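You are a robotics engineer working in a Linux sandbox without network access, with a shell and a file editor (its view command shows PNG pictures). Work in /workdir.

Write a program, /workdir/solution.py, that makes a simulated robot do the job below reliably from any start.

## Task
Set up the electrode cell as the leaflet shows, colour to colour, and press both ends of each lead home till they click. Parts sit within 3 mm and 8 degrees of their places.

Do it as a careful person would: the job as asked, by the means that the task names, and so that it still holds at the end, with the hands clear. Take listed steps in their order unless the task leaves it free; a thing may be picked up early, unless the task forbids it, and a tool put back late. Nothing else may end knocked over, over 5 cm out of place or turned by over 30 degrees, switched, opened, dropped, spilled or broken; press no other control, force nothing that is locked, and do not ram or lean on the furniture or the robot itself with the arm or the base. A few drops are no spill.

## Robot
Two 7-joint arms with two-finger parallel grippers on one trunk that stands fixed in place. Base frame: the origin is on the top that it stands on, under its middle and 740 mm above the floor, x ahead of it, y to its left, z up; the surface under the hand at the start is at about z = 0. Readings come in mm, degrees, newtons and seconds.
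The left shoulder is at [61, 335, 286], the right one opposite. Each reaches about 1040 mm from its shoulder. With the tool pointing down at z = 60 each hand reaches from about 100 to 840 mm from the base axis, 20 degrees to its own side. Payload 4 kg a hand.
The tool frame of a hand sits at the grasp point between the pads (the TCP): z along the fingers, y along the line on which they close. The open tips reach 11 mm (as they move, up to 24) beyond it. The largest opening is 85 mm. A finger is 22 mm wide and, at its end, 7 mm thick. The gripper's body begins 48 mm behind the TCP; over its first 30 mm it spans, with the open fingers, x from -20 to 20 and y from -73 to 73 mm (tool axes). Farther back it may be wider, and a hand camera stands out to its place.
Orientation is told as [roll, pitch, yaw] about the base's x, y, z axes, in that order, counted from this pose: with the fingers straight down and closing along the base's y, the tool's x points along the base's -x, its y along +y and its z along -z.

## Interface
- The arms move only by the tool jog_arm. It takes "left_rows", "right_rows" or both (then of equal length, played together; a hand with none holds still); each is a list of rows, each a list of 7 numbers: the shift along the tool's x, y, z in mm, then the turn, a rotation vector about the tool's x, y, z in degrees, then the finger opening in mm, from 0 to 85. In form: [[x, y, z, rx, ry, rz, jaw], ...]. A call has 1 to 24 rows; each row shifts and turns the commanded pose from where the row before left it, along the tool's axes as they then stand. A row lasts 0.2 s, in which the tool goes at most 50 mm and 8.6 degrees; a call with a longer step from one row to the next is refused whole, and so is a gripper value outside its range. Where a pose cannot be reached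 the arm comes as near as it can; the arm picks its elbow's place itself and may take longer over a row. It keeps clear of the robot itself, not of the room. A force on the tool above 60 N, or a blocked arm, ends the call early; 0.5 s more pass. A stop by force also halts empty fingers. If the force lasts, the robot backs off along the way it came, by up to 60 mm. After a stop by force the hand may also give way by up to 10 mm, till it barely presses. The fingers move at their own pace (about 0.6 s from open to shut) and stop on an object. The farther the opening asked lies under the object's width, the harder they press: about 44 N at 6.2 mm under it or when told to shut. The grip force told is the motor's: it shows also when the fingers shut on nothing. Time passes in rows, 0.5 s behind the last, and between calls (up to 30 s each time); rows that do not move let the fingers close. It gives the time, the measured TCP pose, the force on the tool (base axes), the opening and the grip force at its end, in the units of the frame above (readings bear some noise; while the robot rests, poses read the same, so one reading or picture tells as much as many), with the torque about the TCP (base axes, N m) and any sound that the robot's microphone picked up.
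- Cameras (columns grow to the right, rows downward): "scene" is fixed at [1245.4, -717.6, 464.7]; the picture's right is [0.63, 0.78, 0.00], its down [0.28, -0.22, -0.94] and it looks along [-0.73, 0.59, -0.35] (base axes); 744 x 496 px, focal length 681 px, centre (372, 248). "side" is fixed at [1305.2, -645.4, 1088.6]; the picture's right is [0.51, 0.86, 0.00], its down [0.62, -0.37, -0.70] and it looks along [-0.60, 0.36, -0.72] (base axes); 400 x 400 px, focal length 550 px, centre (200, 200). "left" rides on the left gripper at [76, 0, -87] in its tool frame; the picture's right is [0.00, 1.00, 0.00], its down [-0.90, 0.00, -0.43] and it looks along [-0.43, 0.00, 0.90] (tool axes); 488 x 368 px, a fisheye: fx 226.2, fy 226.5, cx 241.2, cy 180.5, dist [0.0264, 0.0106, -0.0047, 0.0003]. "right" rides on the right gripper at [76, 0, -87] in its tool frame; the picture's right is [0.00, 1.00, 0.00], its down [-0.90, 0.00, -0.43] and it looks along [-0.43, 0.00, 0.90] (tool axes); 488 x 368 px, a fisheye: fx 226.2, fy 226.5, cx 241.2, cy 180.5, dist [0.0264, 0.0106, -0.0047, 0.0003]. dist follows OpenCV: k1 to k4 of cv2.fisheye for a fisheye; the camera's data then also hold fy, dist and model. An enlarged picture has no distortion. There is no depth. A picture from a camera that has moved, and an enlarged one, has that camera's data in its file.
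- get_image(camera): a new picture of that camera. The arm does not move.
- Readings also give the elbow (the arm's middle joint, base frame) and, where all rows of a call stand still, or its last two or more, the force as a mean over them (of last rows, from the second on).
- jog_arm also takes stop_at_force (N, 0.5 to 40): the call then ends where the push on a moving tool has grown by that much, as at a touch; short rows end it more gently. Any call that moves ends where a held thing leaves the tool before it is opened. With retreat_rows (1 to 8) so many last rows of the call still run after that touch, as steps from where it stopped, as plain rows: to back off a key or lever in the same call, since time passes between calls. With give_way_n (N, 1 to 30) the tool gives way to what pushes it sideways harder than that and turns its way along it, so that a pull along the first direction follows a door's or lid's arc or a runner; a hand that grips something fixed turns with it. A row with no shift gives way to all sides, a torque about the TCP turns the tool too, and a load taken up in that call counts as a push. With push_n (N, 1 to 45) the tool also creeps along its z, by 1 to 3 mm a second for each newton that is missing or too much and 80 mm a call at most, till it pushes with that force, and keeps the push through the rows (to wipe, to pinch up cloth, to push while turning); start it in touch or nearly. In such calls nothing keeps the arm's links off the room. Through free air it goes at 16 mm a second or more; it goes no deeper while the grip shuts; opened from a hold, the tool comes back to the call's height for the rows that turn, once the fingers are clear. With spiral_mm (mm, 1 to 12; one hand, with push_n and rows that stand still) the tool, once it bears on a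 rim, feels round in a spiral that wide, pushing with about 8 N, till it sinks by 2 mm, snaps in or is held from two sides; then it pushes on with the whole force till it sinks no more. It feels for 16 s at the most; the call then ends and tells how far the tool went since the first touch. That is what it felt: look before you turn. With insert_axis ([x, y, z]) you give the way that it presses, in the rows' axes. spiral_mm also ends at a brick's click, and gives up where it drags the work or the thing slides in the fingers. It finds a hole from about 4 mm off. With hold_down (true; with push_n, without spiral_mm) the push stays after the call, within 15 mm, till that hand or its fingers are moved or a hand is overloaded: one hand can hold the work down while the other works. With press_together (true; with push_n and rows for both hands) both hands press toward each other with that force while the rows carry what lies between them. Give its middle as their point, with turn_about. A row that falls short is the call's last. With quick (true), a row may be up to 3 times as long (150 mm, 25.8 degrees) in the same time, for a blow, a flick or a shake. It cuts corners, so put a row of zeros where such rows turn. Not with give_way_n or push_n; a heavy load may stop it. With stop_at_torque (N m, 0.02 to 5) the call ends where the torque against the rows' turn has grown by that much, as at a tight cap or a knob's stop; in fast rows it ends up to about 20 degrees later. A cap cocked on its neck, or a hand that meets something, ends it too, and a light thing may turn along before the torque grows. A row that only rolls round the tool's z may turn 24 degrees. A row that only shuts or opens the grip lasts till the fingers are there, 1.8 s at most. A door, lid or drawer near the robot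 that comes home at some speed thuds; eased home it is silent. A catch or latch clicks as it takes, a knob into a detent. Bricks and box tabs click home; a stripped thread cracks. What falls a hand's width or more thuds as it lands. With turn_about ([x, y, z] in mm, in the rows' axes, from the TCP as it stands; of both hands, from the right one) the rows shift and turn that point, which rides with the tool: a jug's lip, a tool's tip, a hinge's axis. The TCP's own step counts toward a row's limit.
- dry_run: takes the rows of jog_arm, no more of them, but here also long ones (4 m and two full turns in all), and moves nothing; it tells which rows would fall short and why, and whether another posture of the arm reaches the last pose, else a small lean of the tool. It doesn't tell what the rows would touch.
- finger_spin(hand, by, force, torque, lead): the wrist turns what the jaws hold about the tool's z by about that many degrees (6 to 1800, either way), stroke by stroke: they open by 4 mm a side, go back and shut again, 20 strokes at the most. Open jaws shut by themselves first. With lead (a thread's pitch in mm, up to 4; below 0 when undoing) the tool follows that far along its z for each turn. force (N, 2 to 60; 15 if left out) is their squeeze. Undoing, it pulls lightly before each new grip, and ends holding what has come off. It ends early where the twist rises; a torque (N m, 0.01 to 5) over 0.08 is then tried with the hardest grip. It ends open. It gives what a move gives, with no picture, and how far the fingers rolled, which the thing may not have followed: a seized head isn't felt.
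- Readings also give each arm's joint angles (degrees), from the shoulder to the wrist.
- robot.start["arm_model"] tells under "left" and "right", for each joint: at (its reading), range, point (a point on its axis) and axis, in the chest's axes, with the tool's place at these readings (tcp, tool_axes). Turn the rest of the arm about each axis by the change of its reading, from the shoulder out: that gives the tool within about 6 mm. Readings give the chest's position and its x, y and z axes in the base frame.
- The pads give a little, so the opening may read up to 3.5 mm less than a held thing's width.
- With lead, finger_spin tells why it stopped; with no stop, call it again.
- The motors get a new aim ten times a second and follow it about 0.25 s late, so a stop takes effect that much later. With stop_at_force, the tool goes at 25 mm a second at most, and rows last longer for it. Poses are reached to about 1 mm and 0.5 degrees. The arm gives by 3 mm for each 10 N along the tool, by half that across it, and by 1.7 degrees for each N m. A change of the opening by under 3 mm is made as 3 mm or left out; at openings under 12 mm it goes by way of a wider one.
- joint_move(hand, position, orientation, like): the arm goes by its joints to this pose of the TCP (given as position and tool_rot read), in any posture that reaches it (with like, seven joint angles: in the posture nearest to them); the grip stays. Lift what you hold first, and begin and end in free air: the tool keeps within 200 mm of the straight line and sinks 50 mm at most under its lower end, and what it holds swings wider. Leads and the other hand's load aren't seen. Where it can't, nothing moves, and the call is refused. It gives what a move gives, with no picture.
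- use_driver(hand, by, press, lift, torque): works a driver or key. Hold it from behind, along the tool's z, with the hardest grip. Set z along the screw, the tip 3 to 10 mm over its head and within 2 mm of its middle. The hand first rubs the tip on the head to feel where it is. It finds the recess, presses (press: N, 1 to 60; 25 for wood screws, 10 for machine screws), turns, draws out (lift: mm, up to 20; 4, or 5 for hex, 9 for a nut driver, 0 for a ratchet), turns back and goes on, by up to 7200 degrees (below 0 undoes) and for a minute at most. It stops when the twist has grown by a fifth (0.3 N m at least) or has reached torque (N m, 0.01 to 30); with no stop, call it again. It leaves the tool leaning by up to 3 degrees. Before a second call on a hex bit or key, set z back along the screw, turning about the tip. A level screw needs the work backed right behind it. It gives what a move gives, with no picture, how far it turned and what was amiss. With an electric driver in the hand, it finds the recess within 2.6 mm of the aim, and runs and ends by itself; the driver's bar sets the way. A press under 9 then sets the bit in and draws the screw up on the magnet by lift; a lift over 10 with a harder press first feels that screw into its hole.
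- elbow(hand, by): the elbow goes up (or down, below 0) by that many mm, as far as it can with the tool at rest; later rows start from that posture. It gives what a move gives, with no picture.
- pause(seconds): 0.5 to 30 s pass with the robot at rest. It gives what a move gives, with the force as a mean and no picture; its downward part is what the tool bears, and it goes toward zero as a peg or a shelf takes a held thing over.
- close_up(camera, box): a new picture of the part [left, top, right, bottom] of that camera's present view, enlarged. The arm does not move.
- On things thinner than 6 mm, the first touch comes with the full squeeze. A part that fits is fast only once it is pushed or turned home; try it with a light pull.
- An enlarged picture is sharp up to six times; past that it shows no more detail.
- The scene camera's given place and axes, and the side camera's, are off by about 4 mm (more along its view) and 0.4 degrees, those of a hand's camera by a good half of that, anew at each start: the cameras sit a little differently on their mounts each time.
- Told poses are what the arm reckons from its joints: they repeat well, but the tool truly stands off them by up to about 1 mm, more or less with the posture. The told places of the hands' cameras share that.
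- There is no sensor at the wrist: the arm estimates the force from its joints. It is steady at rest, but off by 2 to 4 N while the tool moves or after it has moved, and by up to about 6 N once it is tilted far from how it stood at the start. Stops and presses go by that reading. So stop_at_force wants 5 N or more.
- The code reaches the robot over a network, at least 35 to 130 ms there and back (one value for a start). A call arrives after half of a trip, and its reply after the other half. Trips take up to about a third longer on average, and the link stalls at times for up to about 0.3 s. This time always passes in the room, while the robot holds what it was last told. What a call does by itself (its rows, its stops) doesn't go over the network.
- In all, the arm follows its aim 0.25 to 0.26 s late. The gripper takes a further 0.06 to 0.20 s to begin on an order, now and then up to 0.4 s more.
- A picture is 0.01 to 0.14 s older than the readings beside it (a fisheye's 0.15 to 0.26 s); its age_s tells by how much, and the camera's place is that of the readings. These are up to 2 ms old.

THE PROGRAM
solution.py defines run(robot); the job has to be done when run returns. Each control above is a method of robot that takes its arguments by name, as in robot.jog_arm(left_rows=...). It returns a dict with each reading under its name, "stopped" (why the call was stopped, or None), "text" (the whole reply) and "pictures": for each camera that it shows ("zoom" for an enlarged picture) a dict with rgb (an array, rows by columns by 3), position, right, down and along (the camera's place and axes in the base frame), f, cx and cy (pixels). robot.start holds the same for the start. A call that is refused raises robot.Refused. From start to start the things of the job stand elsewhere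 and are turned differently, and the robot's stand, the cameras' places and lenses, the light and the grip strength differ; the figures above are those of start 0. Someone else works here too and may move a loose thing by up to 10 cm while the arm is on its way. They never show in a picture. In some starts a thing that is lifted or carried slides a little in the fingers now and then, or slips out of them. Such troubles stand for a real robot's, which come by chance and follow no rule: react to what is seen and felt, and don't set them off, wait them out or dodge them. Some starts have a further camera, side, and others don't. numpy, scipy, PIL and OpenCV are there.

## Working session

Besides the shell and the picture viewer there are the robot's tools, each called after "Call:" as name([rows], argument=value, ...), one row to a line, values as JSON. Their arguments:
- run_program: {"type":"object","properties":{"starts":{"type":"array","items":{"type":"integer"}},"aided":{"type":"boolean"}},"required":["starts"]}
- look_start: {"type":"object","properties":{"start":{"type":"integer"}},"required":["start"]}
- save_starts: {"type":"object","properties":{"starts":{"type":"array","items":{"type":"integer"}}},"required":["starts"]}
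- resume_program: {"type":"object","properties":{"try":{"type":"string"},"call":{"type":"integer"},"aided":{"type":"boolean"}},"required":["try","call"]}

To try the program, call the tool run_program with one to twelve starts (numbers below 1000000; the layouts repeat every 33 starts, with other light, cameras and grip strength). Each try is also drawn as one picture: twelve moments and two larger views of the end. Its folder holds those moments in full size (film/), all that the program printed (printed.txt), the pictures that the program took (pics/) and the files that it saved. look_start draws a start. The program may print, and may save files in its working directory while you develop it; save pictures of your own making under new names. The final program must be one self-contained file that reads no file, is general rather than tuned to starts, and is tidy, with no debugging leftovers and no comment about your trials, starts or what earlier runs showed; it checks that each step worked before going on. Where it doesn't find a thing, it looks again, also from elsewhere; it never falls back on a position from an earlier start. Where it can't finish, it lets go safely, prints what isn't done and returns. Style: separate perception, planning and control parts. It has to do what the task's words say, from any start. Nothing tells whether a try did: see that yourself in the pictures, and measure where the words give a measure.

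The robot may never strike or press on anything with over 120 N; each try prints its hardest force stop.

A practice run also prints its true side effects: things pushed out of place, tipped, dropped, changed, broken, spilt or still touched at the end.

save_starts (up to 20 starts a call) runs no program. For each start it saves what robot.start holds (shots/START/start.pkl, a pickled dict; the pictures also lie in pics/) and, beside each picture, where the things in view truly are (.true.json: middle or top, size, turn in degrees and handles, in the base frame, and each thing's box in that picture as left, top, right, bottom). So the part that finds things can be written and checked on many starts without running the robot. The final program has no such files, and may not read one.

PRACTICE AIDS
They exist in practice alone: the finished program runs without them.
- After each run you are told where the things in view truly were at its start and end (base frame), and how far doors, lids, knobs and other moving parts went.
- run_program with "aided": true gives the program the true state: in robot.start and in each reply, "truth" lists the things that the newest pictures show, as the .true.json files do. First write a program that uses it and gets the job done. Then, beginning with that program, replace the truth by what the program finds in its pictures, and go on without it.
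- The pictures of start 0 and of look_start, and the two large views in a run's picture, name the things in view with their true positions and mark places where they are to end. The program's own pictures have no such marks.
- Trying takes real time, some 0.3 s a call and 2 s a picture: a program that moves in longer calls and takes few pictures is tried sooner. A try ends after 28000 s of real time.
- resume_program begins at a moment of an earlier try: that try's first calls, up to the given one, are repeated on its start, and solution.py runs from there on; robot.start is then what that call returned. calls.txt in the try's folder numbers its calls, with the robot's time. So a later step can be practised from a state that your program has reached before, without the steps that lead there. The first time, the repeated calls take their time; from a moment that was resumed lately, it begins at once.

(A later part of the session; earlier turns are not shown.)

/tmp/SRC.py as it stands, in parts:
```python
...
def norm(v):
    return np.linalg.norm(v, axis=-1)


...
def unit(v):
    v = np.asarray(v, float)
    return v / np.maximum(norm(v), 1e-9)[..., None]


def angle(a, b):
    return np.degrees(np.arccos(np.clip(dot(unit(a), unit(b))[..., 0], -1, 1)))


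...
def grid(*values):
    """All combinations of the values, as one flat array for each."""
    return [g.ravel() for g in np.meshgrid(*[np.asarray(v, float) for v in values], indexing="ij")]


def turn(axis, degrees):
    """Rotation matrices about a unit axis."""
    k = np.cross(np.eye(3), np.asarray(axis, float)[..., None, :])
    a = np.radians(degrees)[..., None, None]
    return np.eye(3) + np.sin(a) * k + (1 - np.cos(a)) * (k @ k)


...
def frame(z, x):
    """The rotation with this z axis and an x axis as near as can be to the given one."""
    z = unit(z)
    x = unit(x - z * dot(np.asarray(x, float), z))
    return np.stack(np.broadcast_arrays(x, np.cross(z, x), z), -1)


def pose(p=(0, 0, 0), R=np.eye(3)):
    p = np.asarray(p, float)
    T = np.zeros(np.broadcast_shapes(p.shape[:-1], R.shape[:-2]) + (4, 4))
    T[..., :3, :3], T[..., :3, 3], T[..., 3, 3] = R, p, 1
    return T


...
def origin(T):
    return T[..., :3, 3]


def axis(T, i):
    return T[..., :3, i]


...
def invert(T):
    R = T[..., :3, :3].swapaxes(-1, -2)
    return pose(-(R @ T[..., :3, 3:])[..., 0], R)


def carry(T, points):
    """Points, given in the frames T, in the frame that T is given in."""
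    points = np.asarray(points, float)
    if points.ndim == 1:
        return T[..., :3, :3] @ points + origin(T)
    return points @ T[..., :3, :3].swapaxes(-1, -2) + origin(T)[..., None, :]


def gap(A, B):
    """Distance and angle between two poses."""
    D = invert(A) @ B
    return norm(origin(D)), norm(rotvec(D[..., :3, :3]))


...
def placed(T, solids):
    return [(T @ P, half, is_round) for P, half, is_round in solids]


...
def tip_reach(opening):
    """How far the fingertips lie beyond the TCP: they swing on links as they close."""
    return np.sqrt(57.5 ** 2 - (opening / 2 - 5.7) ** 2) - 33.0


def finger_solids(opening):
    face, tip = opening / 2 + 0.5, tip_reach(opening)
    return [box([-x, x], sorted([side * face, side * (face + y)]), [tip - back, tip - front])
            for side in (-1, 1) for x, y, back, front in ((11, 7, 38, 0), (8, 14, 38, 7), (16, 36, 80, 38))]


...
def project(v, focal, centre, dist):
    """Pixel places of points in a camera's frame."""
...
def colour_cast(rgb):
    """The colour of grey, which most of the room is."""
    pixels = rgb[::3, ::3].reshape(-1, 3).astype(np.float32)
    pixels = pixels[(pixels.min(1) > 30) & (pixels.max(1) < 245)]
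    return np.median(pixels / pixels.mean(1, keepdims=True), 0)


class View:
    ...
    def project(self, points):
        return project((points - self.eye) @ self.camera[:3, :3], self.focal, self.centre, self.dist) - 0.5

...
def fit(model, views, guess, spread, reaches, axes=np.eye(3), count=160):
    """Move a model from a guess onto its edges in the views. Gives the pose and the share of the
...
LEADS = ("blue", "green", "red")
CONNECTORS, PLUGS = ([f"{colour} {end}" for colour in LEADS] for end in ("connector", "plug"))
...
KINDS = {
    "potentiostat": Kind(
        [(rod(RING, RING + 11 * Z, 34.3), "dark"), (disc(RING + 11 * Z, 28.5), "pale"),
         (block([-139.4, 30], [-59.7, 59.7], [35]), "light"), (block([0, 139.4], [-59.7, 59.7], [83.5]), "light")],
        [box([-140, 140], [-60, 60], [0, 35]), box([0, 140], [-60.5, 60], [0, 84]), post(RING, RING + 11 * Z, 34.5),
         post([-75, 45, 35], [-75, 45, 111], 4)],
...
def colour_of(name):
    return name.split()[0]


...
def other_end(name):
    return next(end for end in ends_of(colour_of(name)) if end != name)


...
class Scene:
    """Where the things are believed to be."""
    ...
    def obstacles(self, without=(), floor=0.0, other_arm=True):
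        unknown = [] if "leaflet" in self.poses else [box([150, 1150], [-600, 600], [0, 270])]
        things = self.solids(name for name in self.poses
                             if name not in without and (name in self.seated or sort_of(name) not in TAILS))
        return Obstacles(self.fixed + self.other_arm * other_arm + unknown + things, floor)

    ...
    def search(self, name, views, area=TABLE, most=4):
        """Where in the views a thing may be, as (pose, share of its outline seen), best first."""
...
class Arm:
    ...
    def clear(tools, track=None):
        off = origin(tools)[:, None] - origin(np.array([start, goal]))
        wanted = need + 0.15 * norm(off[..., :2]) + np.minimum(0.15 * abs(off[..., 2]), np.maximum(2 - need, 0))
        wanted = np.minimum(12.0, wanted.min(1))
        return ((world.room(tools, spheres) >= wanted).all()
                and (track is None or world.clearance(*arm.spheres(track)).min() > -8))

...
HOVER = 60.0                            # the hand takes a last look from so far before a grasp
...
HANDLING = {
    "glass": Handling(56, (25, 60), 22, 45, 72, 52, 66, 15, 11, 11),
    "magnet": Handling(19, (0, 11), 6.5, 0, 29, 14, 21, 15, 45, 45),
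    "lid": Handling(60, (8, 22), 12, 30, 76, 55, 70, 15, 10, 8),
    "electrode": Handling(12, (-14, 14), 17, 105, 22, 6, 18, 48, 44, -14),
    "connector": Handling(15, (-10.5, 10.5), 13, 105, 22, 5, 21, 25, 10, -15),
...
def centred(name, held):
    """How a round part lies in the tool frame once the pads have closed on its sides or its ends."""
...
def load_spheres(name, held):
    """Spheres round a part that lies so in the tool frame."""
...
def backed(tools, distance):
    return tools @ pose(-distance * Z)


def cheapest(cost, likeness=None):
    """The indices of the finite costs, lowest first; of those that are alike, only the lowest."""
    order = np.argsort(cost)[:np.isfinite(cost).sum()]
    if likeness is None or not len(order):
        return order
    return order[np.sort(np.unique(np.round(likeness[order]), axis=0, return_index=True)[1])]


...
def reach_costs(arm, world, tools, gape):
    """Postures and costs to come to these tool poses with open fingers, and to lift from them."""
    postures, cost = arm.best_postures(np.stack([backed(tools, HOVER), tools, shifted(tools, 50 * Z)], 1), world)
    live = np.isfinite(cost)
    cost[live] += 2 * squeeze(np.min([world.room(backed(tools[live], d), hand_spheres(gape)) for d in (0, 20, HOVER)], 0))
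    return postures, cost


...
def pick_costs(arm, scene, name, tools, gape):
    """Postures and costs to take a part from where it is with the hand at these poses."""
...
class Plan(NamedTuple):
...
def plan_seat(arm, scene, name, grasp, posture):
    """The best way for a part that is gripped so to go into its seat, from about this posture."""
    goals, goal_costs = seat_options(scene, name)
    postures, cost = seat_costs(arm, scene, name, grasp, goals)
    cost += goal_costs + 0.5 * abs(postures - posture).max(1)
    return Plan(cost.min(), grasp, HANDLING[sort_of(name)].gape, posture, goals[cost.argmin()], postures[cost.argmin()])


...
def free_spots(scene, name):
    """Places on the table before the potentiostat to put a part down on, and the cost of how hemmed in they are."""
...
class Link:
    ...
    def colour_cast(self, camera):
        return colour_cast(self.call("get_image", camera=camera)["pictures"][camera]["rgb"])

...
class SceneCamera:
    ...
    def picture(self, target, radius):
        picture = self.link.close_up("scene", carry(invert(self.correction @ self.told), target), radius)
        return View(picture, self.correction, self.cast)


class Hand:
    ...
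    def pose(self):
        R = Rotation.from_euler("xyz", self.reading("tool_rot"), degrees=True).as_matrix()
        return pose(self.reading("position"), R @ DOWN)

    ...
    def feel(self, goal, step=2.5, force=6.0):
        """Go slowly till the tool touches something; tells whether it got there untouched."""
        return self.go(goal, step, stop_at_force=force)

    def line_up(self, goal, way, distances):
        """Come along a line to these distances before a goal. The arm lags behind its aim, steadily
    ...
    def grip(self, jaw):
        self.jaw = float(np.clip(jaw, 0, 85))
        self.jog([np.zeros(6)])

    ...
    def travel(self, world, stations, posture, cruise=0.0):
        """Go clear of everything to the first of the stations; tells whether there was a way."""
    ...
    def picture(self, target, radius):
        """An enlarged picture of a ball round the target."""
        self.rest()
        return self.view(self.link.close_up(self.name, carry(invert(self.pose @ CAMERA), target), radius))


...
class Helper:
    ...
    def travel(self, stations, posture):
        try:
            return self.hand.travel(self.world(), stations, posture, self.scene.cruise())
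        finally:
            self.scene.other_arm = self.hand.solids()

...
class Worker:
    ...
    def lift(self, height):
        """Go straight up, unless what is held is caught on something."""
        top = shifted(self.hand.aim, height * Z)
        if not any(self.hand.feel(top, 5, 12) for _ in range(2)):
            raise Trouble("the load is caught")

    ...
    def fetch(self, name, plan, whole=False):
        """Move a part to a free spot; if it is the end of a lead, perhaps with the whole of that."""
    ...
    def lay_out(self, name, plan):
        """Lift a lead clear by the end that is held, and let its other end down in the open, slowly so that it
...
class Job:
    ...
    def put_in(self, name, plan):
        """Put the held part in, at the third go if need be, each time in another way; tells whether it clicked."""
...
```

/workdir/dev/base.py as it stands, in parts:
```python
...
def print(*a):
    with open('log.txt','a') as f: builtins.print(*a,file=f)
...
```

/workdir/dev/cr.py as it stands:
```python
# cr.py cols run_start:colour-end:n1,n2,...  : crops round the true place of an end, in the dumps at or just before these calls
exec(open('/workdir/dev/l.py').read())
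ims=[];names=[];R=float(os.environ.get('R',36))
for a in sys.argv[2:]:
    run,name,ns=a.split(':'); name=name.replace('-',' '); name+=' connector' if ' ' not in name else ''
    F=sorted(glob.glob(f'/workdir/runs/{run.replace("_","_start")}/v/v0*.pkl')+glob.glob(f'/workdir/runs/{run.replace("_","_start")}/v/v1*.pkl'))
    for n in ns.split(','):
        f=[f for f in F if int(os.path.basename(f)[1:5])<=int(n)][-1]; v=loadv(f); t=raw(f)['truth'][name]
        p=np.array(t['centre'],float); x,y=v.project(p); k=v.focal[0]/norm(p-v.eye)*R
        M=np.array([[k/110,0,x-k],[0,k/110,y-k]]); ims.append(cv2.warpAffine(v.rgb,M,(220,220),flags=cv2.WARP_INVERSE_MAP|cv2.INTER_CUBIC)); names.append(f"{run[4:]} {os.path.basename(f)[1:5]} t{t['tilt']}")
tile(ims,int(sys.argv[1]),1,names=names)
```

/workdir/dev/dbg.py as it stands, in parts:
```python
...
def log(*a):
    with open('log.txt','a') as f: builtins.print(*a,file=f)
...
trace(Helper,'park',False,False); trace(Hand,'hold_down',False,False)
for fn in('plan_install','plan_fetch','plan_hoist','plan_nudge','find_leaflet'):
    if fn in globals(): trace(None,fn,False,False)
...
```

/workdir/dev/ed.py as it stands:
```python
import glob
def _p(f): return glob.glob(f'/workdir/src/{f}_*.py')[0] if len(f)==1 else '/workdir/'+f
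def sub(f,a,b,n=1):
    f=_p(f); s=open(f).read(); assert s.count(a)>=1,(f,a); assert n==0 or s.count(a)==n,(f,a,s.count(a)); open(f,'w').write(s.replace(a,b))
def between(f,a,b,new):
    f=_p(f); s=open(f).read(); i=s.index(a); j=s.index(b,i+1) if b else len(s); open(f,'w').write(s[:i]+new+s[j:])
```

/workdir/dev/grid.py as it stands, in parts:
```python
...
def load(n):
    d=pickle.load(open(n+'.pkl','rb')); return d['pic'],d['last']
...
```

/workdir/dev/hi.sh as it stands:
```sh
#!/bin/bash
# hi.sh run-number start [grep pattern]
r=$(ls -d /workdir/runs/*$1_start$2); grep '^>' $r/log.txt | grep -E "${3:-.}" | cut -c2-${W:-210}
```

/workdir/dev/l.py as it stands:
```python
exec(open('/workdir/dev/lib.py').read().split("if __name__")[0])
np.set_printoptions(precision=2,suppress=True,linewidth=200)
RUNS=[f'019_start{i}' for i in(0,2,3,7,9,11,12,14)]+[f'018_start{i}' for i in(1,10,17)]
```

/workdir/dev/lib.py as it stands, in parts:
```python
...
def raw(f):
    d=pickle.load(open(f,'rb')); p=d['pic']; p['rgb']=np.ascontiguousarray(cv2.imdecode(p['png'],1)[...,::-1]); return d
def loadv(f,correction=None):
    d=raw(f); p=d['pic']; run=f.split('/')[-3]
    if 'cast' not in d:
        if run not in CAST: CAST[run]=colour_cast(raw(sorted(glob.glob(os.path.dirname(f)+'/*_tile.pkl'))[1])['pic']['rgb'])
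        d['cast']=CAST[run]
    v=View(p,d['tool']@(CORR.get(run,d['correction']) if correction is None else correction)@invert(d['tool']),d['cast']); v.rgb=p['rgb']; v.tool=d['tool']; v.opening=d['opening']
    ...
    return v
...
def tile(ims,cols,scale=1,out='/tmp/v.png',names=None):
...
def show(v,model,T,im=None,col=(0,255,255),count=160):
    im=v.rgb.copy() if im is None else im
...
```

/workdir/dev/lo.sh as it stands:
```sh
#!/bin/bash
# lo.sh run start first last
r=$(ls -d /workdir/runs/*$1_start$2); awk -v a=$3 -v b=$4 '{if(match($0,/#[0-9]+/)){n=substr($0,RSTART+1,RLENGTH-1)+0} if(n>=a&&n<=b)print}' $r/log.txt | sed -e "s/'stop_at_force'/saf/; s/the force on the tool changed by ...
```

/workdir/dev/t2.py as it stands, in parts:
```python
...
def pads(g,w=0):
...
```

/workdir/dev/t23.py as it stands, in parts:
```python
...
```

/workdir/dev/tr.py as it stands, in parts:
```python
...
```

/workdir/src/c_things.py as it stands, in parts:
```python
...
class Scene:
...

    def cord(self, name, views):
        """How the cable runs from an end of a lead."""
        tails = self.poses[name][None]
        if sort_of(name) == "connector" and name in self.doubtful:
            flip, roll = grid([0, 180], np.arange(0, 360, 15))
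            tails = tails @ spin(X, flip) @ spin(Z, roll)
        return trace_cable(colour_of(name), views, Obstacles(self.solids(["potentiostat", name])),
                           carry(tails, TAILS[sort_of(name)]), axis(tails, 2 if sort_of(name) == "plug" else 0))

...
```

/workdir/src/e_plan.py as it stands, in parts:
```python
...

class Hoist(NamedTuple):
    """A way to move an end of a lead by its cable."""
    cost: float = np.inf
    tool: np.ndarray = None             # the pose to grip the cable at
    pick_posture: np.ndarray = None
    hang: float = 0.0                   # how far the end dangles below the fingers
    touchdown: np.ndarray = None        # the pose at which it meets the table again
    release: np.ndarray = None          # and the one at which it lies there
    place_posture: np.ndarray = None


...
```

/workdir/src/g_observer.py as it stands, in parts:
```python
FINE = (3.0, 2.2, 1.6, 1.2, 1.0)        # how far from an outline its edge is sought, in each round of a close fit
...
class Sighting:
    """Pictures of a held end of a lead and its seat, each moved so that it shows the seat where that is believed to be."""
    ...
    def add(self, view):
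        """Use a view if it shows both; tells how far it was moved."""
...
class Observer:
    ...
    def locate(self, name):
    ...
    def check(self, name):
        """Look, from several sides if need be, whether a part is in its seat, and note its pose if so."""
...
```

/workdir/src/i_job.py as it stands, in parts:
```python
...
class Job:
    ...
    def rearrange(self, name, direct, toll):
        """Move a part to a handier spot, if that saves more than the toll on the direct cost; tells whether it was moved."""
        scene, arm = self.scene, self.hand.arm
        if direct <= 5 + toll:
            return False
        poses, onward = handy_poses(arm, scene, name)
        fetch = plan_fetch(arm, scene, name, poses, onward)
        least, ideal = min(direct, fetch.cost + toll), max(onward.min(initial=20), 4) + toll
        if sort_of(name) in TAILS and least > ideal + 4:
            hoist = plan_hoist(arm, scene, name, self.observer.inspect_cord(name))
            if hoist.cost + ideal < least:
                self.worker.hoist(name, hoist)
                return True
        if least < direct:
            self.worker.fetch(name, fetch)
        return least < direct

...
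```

```bash
cd /workdir; cat runs/063_start115/printed.txt | cut -c1-900; W=180 dev/hi.sh 063 115 | grep -v share | head -30; ls runs/063_start115/v | tr '\n' ' '
```

```text
T [[0.94, 0.31, 0.15, 579.96], [0.15, 0.04, -0.99, -255.37], [-0.32, 0.95, -0.01, 6.07]]
[[-41, -17, 2], [-38, -16, 1], [-34, -15, 0], [-35, -15, 0], [-34, -15, 0], [-33, -13, 0], [-31, -14, -1], [-29, -12, -1], [-29, -12, -1], [-26, -11, -2], [-24, -10, -2], [-23, -10, -2], [-19, -7, -3], [-17, -6, -3], [-17, -5, -3], [-15, -4, -3], [-15, -4, -3], [-12, -2, -4], [-11, 0, -4], [-10, 2, -5], [-9, 3, -5], [15, 0, 3]]
gap (np.float64(1.308233611535363), np.float64(0.3548455110184389)) [-0.3 -3.5  3.1]
opening 5.3 [-0.2 -2.4  1.9]
opening 5.3
EXC Trouble('the red connector has slipped out')
      ends ['red connector', 'red plug']  [29, 166, 227]
      ends ['red connector', 'red plug']  [29, 166, 227]
#1189 inspect_end red connector = True [ 580.  -255.4    6.1]z[0.15, -0.99, -0.01]y8.9 d[-2.9  3.  -0.8] true#1189 [581, -255, 6] y10 t90 cpu9
#1189 plan_install red connector = Plan(8.7 tilt -30 G[-5.1 15.4 11.6] to [ 467.4 -130.5  147.2]z[-0.0, -0.01, 1.0]y-139.3) 
#1194 refine red connector = True [ 579.1 -254.4    6.1]z[0.15, -0.99, -0.01]y9.1 d[-0.9  1.   0. ] true#1194 [581, -255, 6] y10 t90 
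#1207 lay_out red connector TROUBLE the red connector has slipped out true#1207 [578, -233, 6] y23 t90
 EXC Trouble('the red connector has slipped out') ['run:2787', '_run:2821', 'go:2805', 'g:2700', 'lay_out:2317', 'check_grip:2230']
 end cpu 13 clock 1943.0
plan1189.pk start.pk v1180_inspect_end-red-connector.pkl v1183_inspect_end-red-connector.pkl v1186_inspect_end-red-connector.pkl v1189_inspect_end-red-connector.pkl v1194_refine-red-connector.pkl v1199_.pkl v1202_.pkl v1205_.pkl 
```

```bash
cd /workdir && cat > dev/x30.py <<'E'
def go(job):
    S,hand,W=job.scene,job.hand,job.worker; name='red connector'
    job.helper.hand.cast=hand.link.colour_cast(job.helper.hand.name); S.lifted|=set(LEADS); S.misses.clear()
    S.poses[name]=np.array([[0.94, 0.31, 0.15, 579.1], [0.15, 0.04, -0.99, -254.4], [-0.32, 0.95, -0.01, 6.07],[0,0,0,1]]); S.poses[name][:3,:3]=frame(axis(S.poses[name],2),axis(S.poses[name],0))
    for k,(GAPE,BACK,FORCE) in enumerate([(38,2,12),(24,0,20)]):
        if k: job.observer.locate(name)
        T=S.poses[name]; S.cables={c:np.zeros((0,4)) for c in LEADS}
        a=unit(axis(T,2)*[1,1,0]); best=None
        for sg in (1,-1):
            tool=pose((origin(T)-10*a)*[1,1,0]+(tip_reach(15)+2+BACK)*Z,frame(-Z,sg*a)); G=invert(T)@tool
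            picks,c=reach_costs(hand.arm,S.obstacles([name],-5),tool[None],GAPE); p=plan_seat(hand.arm,S,name,G,picks[0]); print(sg,c,p.cost)
            if best is None or p.cost+c[0]<best[0]: best=(p.cost+c[0],p,tool)
        _,plan,tool=best
        hand.grip(GAPE); W.travel([backed(tool,HOVER),tool],plan.pick_posture)
        hand.feel(hand.line_up(tool,axis(tool,2),(36,20)),2.5,FORCE); print('gap',gap(hand.pose,tool),hand.force)
        hand.picture(origin(T),35); hand.grip(5); print('opening',hand.opening,hand.force); hand.picture(origin(T),35)
        if not 12<hand.opening<20:
            hand.grip(30); hand.go(backed(tool,60),10); continue
        held=centred(name,invert(hand.pose)@S.poses[name]); W.width=15; W.lift(35); hand.picture(origin(hand.pose@held),35)
        W.held,W.source,hand.load=held,(tool,plan.pick_posture),load_spheres(name,held); del S.poses[name]
        print('opening',hand.opening)
        W.lay_out(name,plan); print('clicked',job.put_in(name,plan),job.observer.check(name)); return
E
python3 dev/res.py 060_115 1174 dev/x30.py; R=40 python3 dev/cr.py 5 063_115:red:1189,1194,1199,1202,1205
```

```text
(no output)
```

View /tmp/v.png

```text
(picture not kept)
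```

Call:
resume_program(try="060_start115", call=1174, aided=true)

```text
start 115: the program ran to its end; ended at 1977 s after 64 calls; force stops 0; side effects: none; picture: runs/064_start115/film.png
truly, at the start (base frame, mm): glass cell middle [276.0, -17.0, 30.0], turned 99.0 degrees; stirring magnet middle [428.0, 7.0, 6.0], turned 158.0 degrees; cell lid middle [478.0, -284.0, 11.0], turned 48.0 degrees; green electrode middle [267.0, -226.0, 51.0], turned 9.0 degrees; red electrode middle [188.0, -239.0, 51.0], turned 9.0 degrees; blue electrode middle [306.0, -219.0, 51.0], turned 9.0 degrees; yellow gas tube middle [227.0, -232.0, 52.0], turned 9.0 degrees; green connector middle [622.0, -16.0, 8.0], turned 152.0 degrees; green plug middle [714.0, -291.0, 6.0], turned -109.0 degrees; red connector middle [587.0, -324.0, 7.0], turned -156.0 degrees; red plug middle [811.0, -239.0, 6.0], turned 118.0 degrees; blue connector middle [481.0, 6.0, 8.0], turned 51.0 degrees; blue plug middle [733.0, -85.0, 6.0], turned 82.0 degrees; leaflet middle [480.0, 166.0, 133.0], turned -7.0 degrees; potentiostat middle [530.0, -118.0, 56.0], turned 0.0 degrees; blue lead middle [648.0, -50.0, 5.0]
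truly, at the end (base frame, mm): glass cell middle [456.0, -119.0, 65.0], turned 108.0 degrees; stirring magnet middle [455.0, -119.0, 45.0], turned 124.0 degrees; cell lid middle [456.0, -107.0, 98.0], turned -4.0 degrees; green electrode middle [441.0, -132.0, 106.0], turned 78.0 degrees; red electrode middle [468.0, -133.0, 106.0], turned -119.0 degrees; blue electrode middle [470.0, -106.0, 106.0], turned -32.0 degrees; yellow gas tube middle [443.0, -104.0, 107.0], turned -83.0 degrees; green connector middle [437.0, -135.0, 148.0], turned -143.0 degrees; green plug middle [500.0, -317.0, 6.0], turned 114.0 degrees; red connector middle [410.0, -119.0, 63.0], turned 131.0 degrees; red plug middle [520.0, -284.0, 7.0], turned 34.0 degrees; blue connector middle [472.0, -103.0, 148.0], turned 57.0 degrees; blue plug middle [404.0, -281.0, 6.0], turned 79.0 degrees; red lead middle [452.0, -171.0, 88.0]; blue lead middle [422.0, -141.0, 66.0]; green lead middle [529.0, -205.0, 57.0]
1 [0.3] 9.185212031346826
-1 [0.3] 8.490515487447027
gap (np.float64(0.31446429506768464), np.float64(0.4250962724008995)) [-1.1 -2.9  5.6]
opening 14.8 [-1.  -3.3  6. ]
opening 14.8
clicked False False
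```

```bash
cd /workdir; W=180 dev/hi.sh 064 115 | grep -v share | head -30; ls runs/064_start115/v | tr '\n' ' '
```

```text
#1195 lay_out red connector  
 #1202 sight red connector = [-10.2   1.2  23.8]z[-1.0, 0.0, 0.01]y89.9 
   sight moved [-0.3  1.2  0.8] 0deg err [-1.6  0.1] true tilt 18 believed 0
     press [0.3 0.6 0. ] 4.9:0 3.7:-1 2.0:1 -0.4:-1
     press [-0. -0. -0.] 9.8:3 8.0:4 7.8:9 7.5:11 6.5:12 4.6:11 3.4:13 2.8:16/5 -8.1:-1
 #1225 let_go red connector  [ 469.  -132.3  135.6]z[-0.01, -0.01, 1.0]y-159.2  true#1225 [410, -119, 63] y131 t163 
#1225 insert red connector = False 
#1226 park   
#1238 check red connector = False [ 469.  -132.3  135.6]z[-0.01, -0.01, 1.0]y-159.2  true#1238 [410, -119, 63] y131 t163 
 end cpu 4 clock 1976.4
start.pk v1184_.pkl v1187_.pkl v1190_.pkl v1198_sight-red-connector.pkl v1199_farsight-red-connector.pkl v1202_sight-red-connector.pkl v1229_check-red-connector.pkl v1230_farcheck-red-connector.pkl v1233_check-red-connector.pkl v1234_farcheck-red-connector.pkl v1237_check-red-connector.pkl v1238_farcheck-red-connector.pkl 
```

```bash
cd /workdir && R=34 python3 dev/cr.py 6 064_115:red:1184,1187,1190,1198,1199,1202; W=150 dev/lo.sh 064 115 1200 1222 | grep -v "^>" | awk '{print $1,$4,$5,$6,$10,$11,$12,$13,$14,$15}' | paste - -; cat runs/064_start115/log.txt | grep share | head
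```

```text
#1200 [482.1, -22.4, 297.8] F [2.2, -0.7, 1.3] o 85.2	#1203 [483.6, -147.6, 160.6] F [-3.1, -2.2, 2.8] o 14.8
#1204 [483.5, -147.6, 155.6] F [-1.6, -2.4, 2.3] o 14.8	#1205 [483.6, -147.6, 149.1] F [-0.1, -2.1, 1.9] o 14.8
#1206 [483.8, -147.4, 149.1] F [0.8, -1.9, 1.9] o 14.8	#1207 [483.8, -147.6, 147.9] F [0.5, -2.7, 0.9] o 14.8
#1208 [483.8, -147.7, 146.2] F [0.3, -3.1, 2.8] o 14.8	#1209 [483.5, -148.0, 143.8] F [0.1, -1.8, 1.2] o 14.5
#1210 [483.7, -147.9, 142.9] F [-0.4, -1.6, 2.0] o 14.5	#1211 [483.7, -148.1, 142.7] F [-0.7, -2.3, 5.1] o 14.5
#1212 [484.3, -148.1, 140.9] F [-0.2, -3.4, 6.0] o 11.2	#1213 [484.4, -148.7, 140.7] F [-0.9, -4.4, 10.9] o 11.2
#1214 [484.6, -149.1, 140.4] F [-1.1, -5.2, 12.8] o 11.2	#1215 [484.8, -149.3, 139.4] F [0.3, -5.1, 14.0] o 10.9
#1216 [485.2, -149.6, 137.5] F [1.5, -5.3, 13.0] o 10.4	#1217 [485.5, -150.1, 136.3] F [1.8, -5.6, 15.0] o 10.4
#1218 [485.7, -150.6, 135.7] F [1.8, -6.6, 17.4] o 10.0	#1219 [485.1, -149.7, 124.8] F [0.6, -3.5, 0.5] o 6.0
#1221 [485.2, -149.7, 125.2] F [0.7, -3.6, 0.6] o 6.0	#1222 [485.2, -149.8, 126.4] F [-0.6, -2.0, 0.4] o 20.7
>      share 0.60
>      share 0.63
>      share 0.00
>      share 0.41
>      share 0.38
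>      share 0.34
>      share 0.33
>      share 0.33
```

View /tmp/v.png

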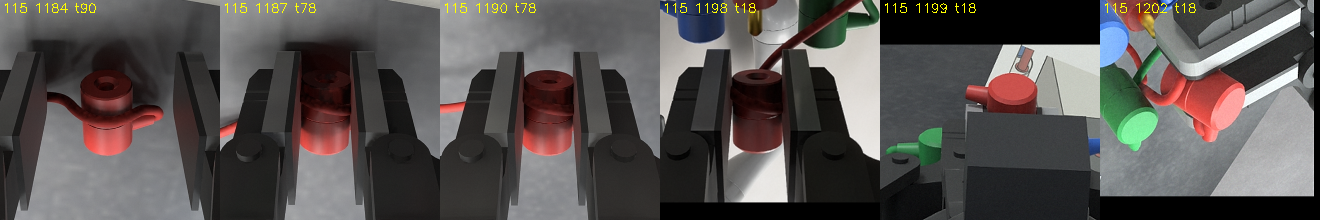

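```bash
cd /workdir && cat > /tmp/st.py <<'E'
import glob,re
for d in sorted(glob.glob('runs/0[56][05]_start*')):
    try: L=[l for l in open(d+'/log.txt').read().split('\n') if l.startswith('>')]
    except: continue
    last=None
    for i,l in enumerate(L):
        if re.search(r'sight \w+ connector',l): last=re.search(r'err.*',L[i+1]); last=last and last.group(0); n=0
        if 'press [' in l and last: n+=1
        m=re.search(r'#\d+ insert (\w+) connector (.*)',l)
        if m and 'True' not in m.group(2)[:8]: print(d[5:],l[1:90].strip(),'|',last,n,'|',L[i-2][6:100] if 'let_go' in L[i-1] else '', [x.split('=')[1][:6] for x in L[i:i+14] if ' check ' in x][:1])
E
python3 /tmp/st.py | cut -c1-260; grep -h "insert .* connector = True" runs/0[56][05]_start*/log.txt | wc -l; W=150 dev/hi.sh 060 126 "green|WEDG|shake" | grep -v "sketch\|refine\|electrode" | head -24
```

```text
55
      ends ['green connector']  WEDGED {'green connector'} [45, 107, 38]
#350 inspect_end green connector = True [ 572.3 -244.     6.8]z[0.23, 0.97, -0.01]y166.5 d[ 0.3  1.8 -0.8] true#350 [569, -244, 8] y166 t90 
      ends ['red connector']  WEDGED {'green connector'} [49, 0, 96]
      ends ['green plug']  WEDGED {'green connector'} [0, 125, 25]
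 #368 inspect_end green plug = True [ 872.9 -283.5    5.3]z[1.0, -0.0, 0.02]y90.0 d[ 1.5 -2.4 -0.8] true#368 [870, -284, 6] y-93 t90 
 #368 plan_fetch green plug = Plan(11.0 tilt 120 G[-0.4 23.6 -5.7] to [ 700.5 -331.4    6. ]z[1.0, -0.0, 0.0]y89.7) 
  #379 take green plug TROUBLE the fingers don't hold the green plug true#379 [967, -1426, -734] y-113 t90
 #379 fetch green plug TROUBLE the fingers don't hold the green plug true#379 [967, -1426, -734] y-113 t90
#379 shake_out green  cpu5
      ends ['blue connector', 'blue plug']  WEDGED {'green connector'} [233, 0, 107]
      ends []  WEDGED {'green connector'} [33, 31, 30]
#397 inspect_end green connector = False [ 572.3 -244.     6.8]z[0.23, 0.97, -0.01]y166.5  true#397 [940, -1462, -727] y178 t108 
      ends []  WEDGED {'green connector'} [69, 57, 56]
#406 inspect_end green connector = False 
#421 inspect_end green connector = False 
      ends ['red connector']  WEDGED {'green connector'} [18, 0, 91]
      ends []  WEDGED {'green connector'} [0, 0, 27]
 #451 inspect_end green plug = False [ 872.9 -283.5    5.3]z[1.0, 0.0, 0.02]y90.4  true#451 [967, -1426, -734] y-113 t90 
      ends []  WEDGED {'green connector'} [56, 51, 77]
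 #487 inspect_end green plug = False 
#487 shake_out green  
      ends ['blue connector', 'blue plug']  WEDGED {'green connector'} [215, 18, 87]
#512 inspect_end green connector = False 
      ends []  WEDGED {'green connector'} [68, 59, 110]Traceback (most recent call last):
  File "/tmp/st.py", line 10, in <module>
    if m and 'True' not in m.group(2)[:8]: print(d[5:],l[1:90].strip(),'|',last,n,'|',L[i-2][6:100] if 'let_go' in L[i-1] else '', [x.split('=')[1][:6] for x in L[i:i+14] if ' check ' in x][:1])
                                                                                ^
NameError: name 'n' is not defined
```

```bash
cd /workdir && sed -i 's/^    last=None/    last=None; n=0/; s/ if .let_go. in L\[i-1\] else ..,/,/' /tmp/st.py && python3 /tmp/st.py | cut -c1-230; W=150 dev/lo.sh 060 126 368 379 | cut -c1-150; python3 dev/tr.py 060_126 360 382 gc,gp
```

```text
055_start104 #390 insert blue connector TROUBLE the hand finds no way true#390 [312, -343, 342] y33 t | None 0 |  lay_out blue connector   [' False']
055_start104 #390 insert blue connector TROUBLE the hand finds no way true#390 [312, -343, 342] y33 t | None 0 |  insert blue connector TROUBLE the hand finds no way true#390 [312, -343, 342] y33 t1 [' False']
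055_start104 #390 insert blue connector TROUBLE the hand finds no way true#390 [312, -343, 342] y33 t | None 0 |  insert blue connector TROUBLE the hand finds no way true#390 [312, -343, 342] y33 t1 [' False']
055_start72 #336 insert blue connector TROUBLE the hand finds no way true#336 [551, -318, 347] y104 | None 0 | SED joint_move was refused: it found no way there; nothing moved [' True ']
055_start73 #328 insert blue connector TROUBLE the blue connector has moved in the fingers true#328 | err [ 0.  -0.8] true tilt 2 believed 8 0 | 8 sight blue connector = [-10.2  -1.7  15.7]z[-0.93, 0.0, -0.37]y92.2  [' False']
055_start77 #527 insert red connector TROUBLE something is in the hand's way true#527 [633, 136, 171 | err [ 0.5 -1.2] true tilt 8 believed 1 0 | 3 sight red connector = [11.2 -0.3 20.3]z[0.99, 0.0, 0.13]y-87.6  []
055_start77 #538 insert red connector TROUBLE something is in the hand's way true#538 [634, 134, 171 | err [ 1.4 -0.6] true tilt 7 believed 1 0 | 4 sight red connector = [12.1 -1.4 18.9]z[0.99, -0.0, 0.11]y-88.3  []
055_start77 #549 insert red connector TROUBLE something is in the hand's way true#549 [634, 133, 170 | err [ 0.6 -0.4] true tilt 6 believed 0 0 | 5 sight red connector = [12.1 -1.2 19. ]z[0.99, -0.0, 0.11]y-88.5  [' False']
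055_start77 #661 insert red connector = False | err [0.8 0.5] true tilt 1 believed 2 2 | press [1.1 0.3 0. ] 10.5:11 9.7:13 8.6:13 8.1:15 7.6:18/4 3.5:14 2.0:15 0.1:16 -0.4:18 [' True ']
055_start86 #1058 insert red connector TROUBLE something is in the hand's way true#1058 [523, -133, | err [-1.3  1.4] true tilt 6 believed 1 0 | 54 sight red connector = [10.9  0.9 21.8]z[1.0, 0.01, 0.04]y89.3  []
060_start115 #684 insert green connector = False | err [ 1.8 -1.8] true tilt 9 believed 3 6 | press [ 0.2  2.7 -0. ] 10.5:13 9.6:16 9.2:18 1.6:8 0.3:10 -0.4:13 [' False']
060_start119 #423 insert blue connector TROUBLE the hand finds no way true#423 [467, -315, 189] y106 | None 0 | SED joint_move was refused: it found no way there; nothing moved []
060_start125 #1328 insert blue connector = False | err [ 0.2 -0. ] true tilt 179 believed 0 6 | press [ 1.3  1.4 -0. ] 10.4:19 5.5:13 5.3:16 3.7:16 -6.5:3 [' False']
060_start130 #545 insert green connector TROUBLE the hand finds no way true#545 [501, -314, 341] y-43 | err [-1.2 -0.1] true tilt 4 believed 3 2 |  lay_out green connector   []
060_start130 #545 insert green connector TROUBLE the hand finds no way true#545 [501, -314, 341] y-43 | err [-1.2 -0.1] true tilt 4 believed 3 2 |  insert green connector TROUBLE the hand finds no way true#545 [501, -314, 341] y-4
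060_start130 #545 insert green connector TROUBLE the hand finds no way true#545 [501, -314, 341] y-43 | err [-1.2 -0.1] true tilt 4 believed 3 2 |  insert green connector TROUBLE the hand finds no way true#545 [501, -314, 341] y-4
060_start130 #779 insert green connector TROUBLE something is in the hand's way true#779 [447, -130, | err [-0.5 -0.1] true tilt 1 believed 1 0 | 6 sight green connector = [-9.7 -0.1 21.1]z[-1.0, -0.01, -0.01]y-89.8  [' False']
060_start130 #780 insert green connector TROUBLE the hand finds no way true#780 [445, -130, 231] y20 | err [-0.5 -0.1] true tilt 1 believed 1 0 |  insert green connector TROUBLE something is in the hand's way true#779 [447, -130, 
060_start130 #780 insert green connector TROUBLE the hand finds no way true#780 [445, -130, 231] y20 | err [-0.5 -0.1] true tilt 1 believed 1 0 |  insert green connector TROUBLE the hand finds no way true#780 [445, -130, 231] y20 
> #368 inspect_end green plug = True [ 872.9 -283.5    5.3]z[1.0, -0.0, 0.02]y90.0 d[ 1.5 -2.4 -0.8] true#368 [870, -284, 6] y-93 t90 
> #368 plan_fetch green plug = Plan(11.0 tilt 120 G[-0.4 23.6 -5.7] to [ 700.5 -331.4    6. ]z[1.0, -0.0, 0.0]y89.7) 
  #369 t563.5 r1 [762.4, -218.1, 115.7] [-45, 5, 85] F [0.8, -2.4, 0.9] o 42.8  
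  #370 t569.6 joint r0 [844.9, -312.0, 79.7] [0, 31, -136] F [-0.6, -0.6, 0.2] o 42.8  
>      share 0.67
>   #372 refine green plug = True [ 872.9 -283.5    5.3]z[1.0, 0.0, 0.02]y90.4 d[-0.  0.  0.] true#372 [870, -284, 6] y-93 t90 
  #373 t572.5 r5 [853.6, -302.9, 58.8] [0, 31, -136] F [0.5, -0.6, -0.3] o 42.8 {saf: 6.0} 
  #374 t574.0 r4 [859.6, -296.0, 44.9] [0, 31, -135] F [1.8, -2.0, -0.7] o 42.8 {saf: 6.0} 
  #375 t576.2 r8 [866.9, -290.5, 28.1] [0, 31, -135] F [2.3, 2.3, 0.2] o 42.8 {saf: 6.0} 
  #376 t577.4 r1 [866.8, -290.6, 28.3] [0, 31, -136] F [0.6, 0.0, -0.4] o 3.7  ['heard: thud, thud']
  #377 t578.2 r1 [866.8, -290.6, 28.1] [0, 31, -136] F [0.6, 0.0, -0.4] o 3.7 {saf: 6.0} 
  #378 t579.6 r1 [866.8, -290.6, 28.0] [0, 31, -135] F [1.1, 1.2, 0.1] o 42.8  
  #379 t581.8 r7 [845.0, -311.6, 79.7] [0, 31, -135] F [0.9, 0.1, -0.5] o 42.8  
>  #379 take green plug TROUBLE the fingers don't hold the green plug true#379 [967, -1426, -734] y-113 t90
> #379 fetch green plug TROUBLE the fingers don't hold the green plug true#379 [967, -1426, -734] y-113 t90
>#379 shake_out green  cpu5
0362_inspect_end-green- gc[456,-117,65]t0 gc[569,-244,8]t90 gp[870,-284,6]t90
0382_inspect_end-blue-c gc[940,-1462,-727]t108 gp[967,-1426,-734]t90
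```

```bash
cd /workdir && cat > dev/t66.py <<'E'
exec(open('/workdir/dev/l.py').read())
F=[glob.glob(f'/workdir/runs/064_start115/v/v{n}_*')[0] for n in (1198,1202)]; d=raw(F[0]); name='red connector'
S=Scene(-1); S.poses.update(d['poses']); S.seated=set(d['seated']); tool=d['tool']; part=tool@d['held']
sg=Sighting(S,name,part,placed(tool,finger_solids(d['opening']))); V=[loadv(f) for f in F]
for v in V: print(sg.add(v))
model=KINDS[name].model; pads=tool@pose((tip_reach(d['opening'])-5)*Z); print(d['truth'][name], origin(part))
res=[]
for x,z,sw in zip(*grid([-4,0,4],[-4,0,4],[-30,-18,-9,0,9,18,30])):
    g=pads@pose([x,0,z],turn(Y,sw))@invert(pads)@part
    T,s=fit(model,sg.views,g,(3,2,3,1,10,1),(4.0,*FINE),tool[:3,:3]); res.append((s,angle(axis(T,2),Z),origin(T),T))
res.sort(key=lambda r:-r[0]); print([(round(r[0],2),round(r[1]),r[2].round(1).tolist()) for r in res[:40:4]])
ims=[]
for T in (part,res[0][3]):
    for v in V:
        im=show(v,model,T,count=50); x,y=v.project(origin(part)); k=v.focal[0]/norm(origin(part)-v.eye)*26
        ims.append(cv2.warpAffine(im,np.array([[k/150,0,x-k],[0,k/150,y-k]]),(300,300),flags=cv2.WARP_INVERSE_MAP|cv2.INTER_CUBIC))
tile(ims,4)
E
python3 dev/t66.py
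```

```text
[-2.24 -0.47 -0.22]
[-3.28  0.64  0.78]
{'name': 'red connector', 'centre': [467.0, -134.0, 173.0], 'size': [22.0, 15.0, 21.0], 'yaw': -156.0, 'tilt': 18, 'foot_top_z': [160.0, 187.0], 'n': 1198} [ 467.53 -129.82  174.15]
[(np.float64(0.43), 21, [466.9, -131.2, 169.3]), (np.float64(0.39), 22, [467.6, -132.2, 172.5]), (np.float64(0.37), 11, [465.8, -129.4, 175.3]), (np.float64(0.37), 14, [465.7, -129.3, 175.3]), (np.float64(0.34), 11, [467.7, -131.2, 173.8]), (np.float64(0.33), 12, [467.8, -131.2, 173.8]), (np.float64(0.29), 5, [465.0, -128.2, 176.6]), (np.float64(0.24), 7, [469.3, -134.2, 169.6]), (np.float64(0.22), 3, [466.4, -128.6, 172.1]), (np.float64(0.2), 12, [467.1, -130.9, 176.1])]
```

View /tmp/v.png

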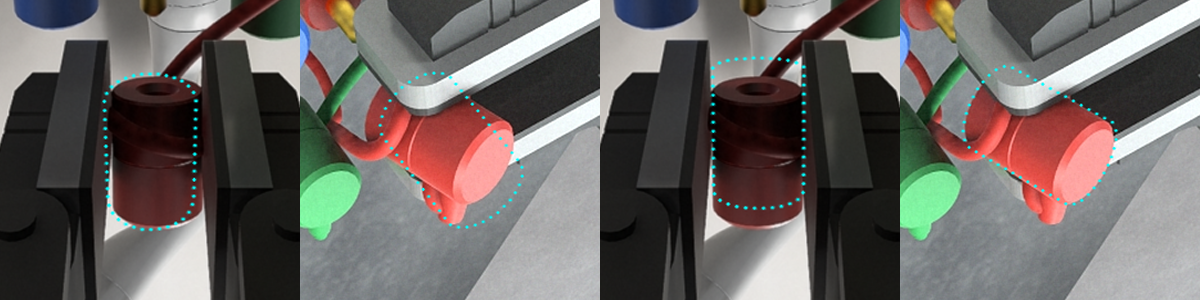

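```bash
cd /workdir && cat > /tmp/e.py <<'E'
exec(open('/workdir/dev/ed.py').read())
sub('c','''    def cord(self, name, views):''','''    def is_overlaid(self, name):
        """Whether a kinked cable runs from a connector's tail back over the top of its body."""
        if name not in CONNECTORS or abs(self.poses[name][2, 1]) < 0.65:
            return False
        own = self.cables[colour_of(name)]
        x, y, z = carry(invert(self.poses[name]), own[:, :3]).T
        return ((x < -8) & (np.hypot(x, y) < 20) & (abs(z) < 12) & (own[:, 2] > 7) & (own[:, 3] < 3.6)).sum() > 1

    def cord(self, name, views):''')
sub('e','''class Hoist(NamedTuple):''','''def plan_overturn(arm, scene, name):
    """The best way to take a connector by its ends and to roll it over, tail upward, so that it drops onto its cable."""
    T, world, best = scene.poses[name], scene.obstacles([name], -5), Plan()
    hinge = unit(axis(T, 2) * [1, 1, 0]) * -np.sign(T[2, 1])
    tail, gape = np.cross(Z, hinge), HANDLING["connector"].gape + 8
    slope, flip = grid([28, 36, 44], [0, 180])
    R = turn(hinge, slope) @ frame(-tail, Z) @ turn(Z, flip)
    tools = backed(pose(origin(T) - 4 * tail + (11 * abs(R[:, 2, :1]) - 4) * Z, R), tip_reach(21))
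    picks, costs = pick_costs(arm, scene, name, tools, gape)
    spots, crowding = free_spots(scene, name)
    spot, yaw, roll = grid(range(len(spots)), np.arange(0, 360, 30), [105, 120, 135])
    spots, crowding = spots[spot.astype(int)], crowding[spot.astype(int)]
    goals = pose(spots + 22 * Z, turn(Z, yaw) @ turn(hinge, roll) @ T[:3, :3])
    plug = origin(scene.poses.get(other_end(name), pose(origin(T) - 200 * tail)))
    crowding += (135 - roll) / 10 + (angle(turn(Z, yaw) @ tail, (plug - spots) * [1, 1, 0]) / 45) ** 2
    for i in cheapest(costs)[:4 * bool(len(goals))]:
        postures, cost = reach_costs(arm, world, goals @ invert(T) @ tools[i], gape)
        cost += costs[i] + crowding + 0.5 * abs(postures - picks[i]).max(1)
        if cost.min() < best.cost:
            best = Plan(cost.min(), invert(T) @ tools[i], gape, picks[i], goals[cost.argmin()], postures[cost.argmin()])
    return best


class Hoist(NamedTuple):''')
sub('i','''        scene, arm = self.scene, self.hand.arm
        if direct <= 5 + toll:
''','''        scene, arm = self.scene, self.hand.arm
        if toll < 6 and scene.is_overlaid(name):
            overturn = plan_overturn(arm, scene, name)
            if overturn.cost < 18:
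                self.worker.fetch(name, overturn)
                return True
        if direct <= 5 + toll:
''')
E
python3 /tmp/e.py; sed -i "s/'plan_install','plan_fetch','plan_hoist'/'plan_install','plan_overturn','plan_fetch','plan_hoist'/" dev/dbg.py; cat dev/t26.py | head -20
cat > dev/t67.py <<'E'
exec(open('/workdir/dev/l.py').read())
for run in sorted(glob.glob('/workdir/runs/06[03]_start*')):
    s=pickle.load(open(run+'/v/start.pk','rb')); out=[]
    for f in sorted(glob.glob(run+'/v/plan*.pk')):
        d=pickle.load(open(f,'rb'))
        if not out: print(run,type(d),d.keys() if hasattr(d,'keys') else [type(x) for x in d]); break
    break
E
python3 dev/t67.py; grep -n "plan{" -B3 -A3 dev/dbg.py | cut -c1-260
```

```text
exec(open('/workdir/dev/t23.py').read().split("if __name__")[0])
for a in sys.argv[1:]:
    run,n=a.split(':'); arm,sc,name=load_plan(run,n); T=sc.poses[name]
    G,h=grasps(name,T,0.2); print(a,origin(T),axis(T,2),'tail',axis(T,0),len(G),is_overhung(sc,name))
    p,c=pick_costs(arm,sc,name,T@G,22); print(' pick finite',np.isfinite(c).sum(),(c+h).min()); t=time.time()
    hp=handy_poses(arm,sc,name); print(" ideal",hp[1].min()); f=plan_fetch(arm,sc,name,*hp); print(' fetch',f.cost,f.goal is not None and (origin(f.goal),np.degrees(np.arctan2(f.goal[1,2],f.goal[0,2])).round()),'install',plan_install(arm,sc,name).cost,f'{time.time()-t:.1f}s')
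/workdir/runs/060_start115 <class 'tuple'> [<class 'dict'>, <class 'str'>]
138-Scene.find_ends=fe
139-_ph=plan_install
140-def plan_install(arm,scene,name,_f=_ph):
141:    if sort_of(name) in TAILS: pickle.dump(({k:v for k,v in scene.__dict__.items() if k!='kinds'},name),open(f'v/plan{COUNT[0]}.pk','wb'))
142-    return _f(arm,scene,name)
143-_sk2=Hand.seek
144-def sk2(self,way):
```

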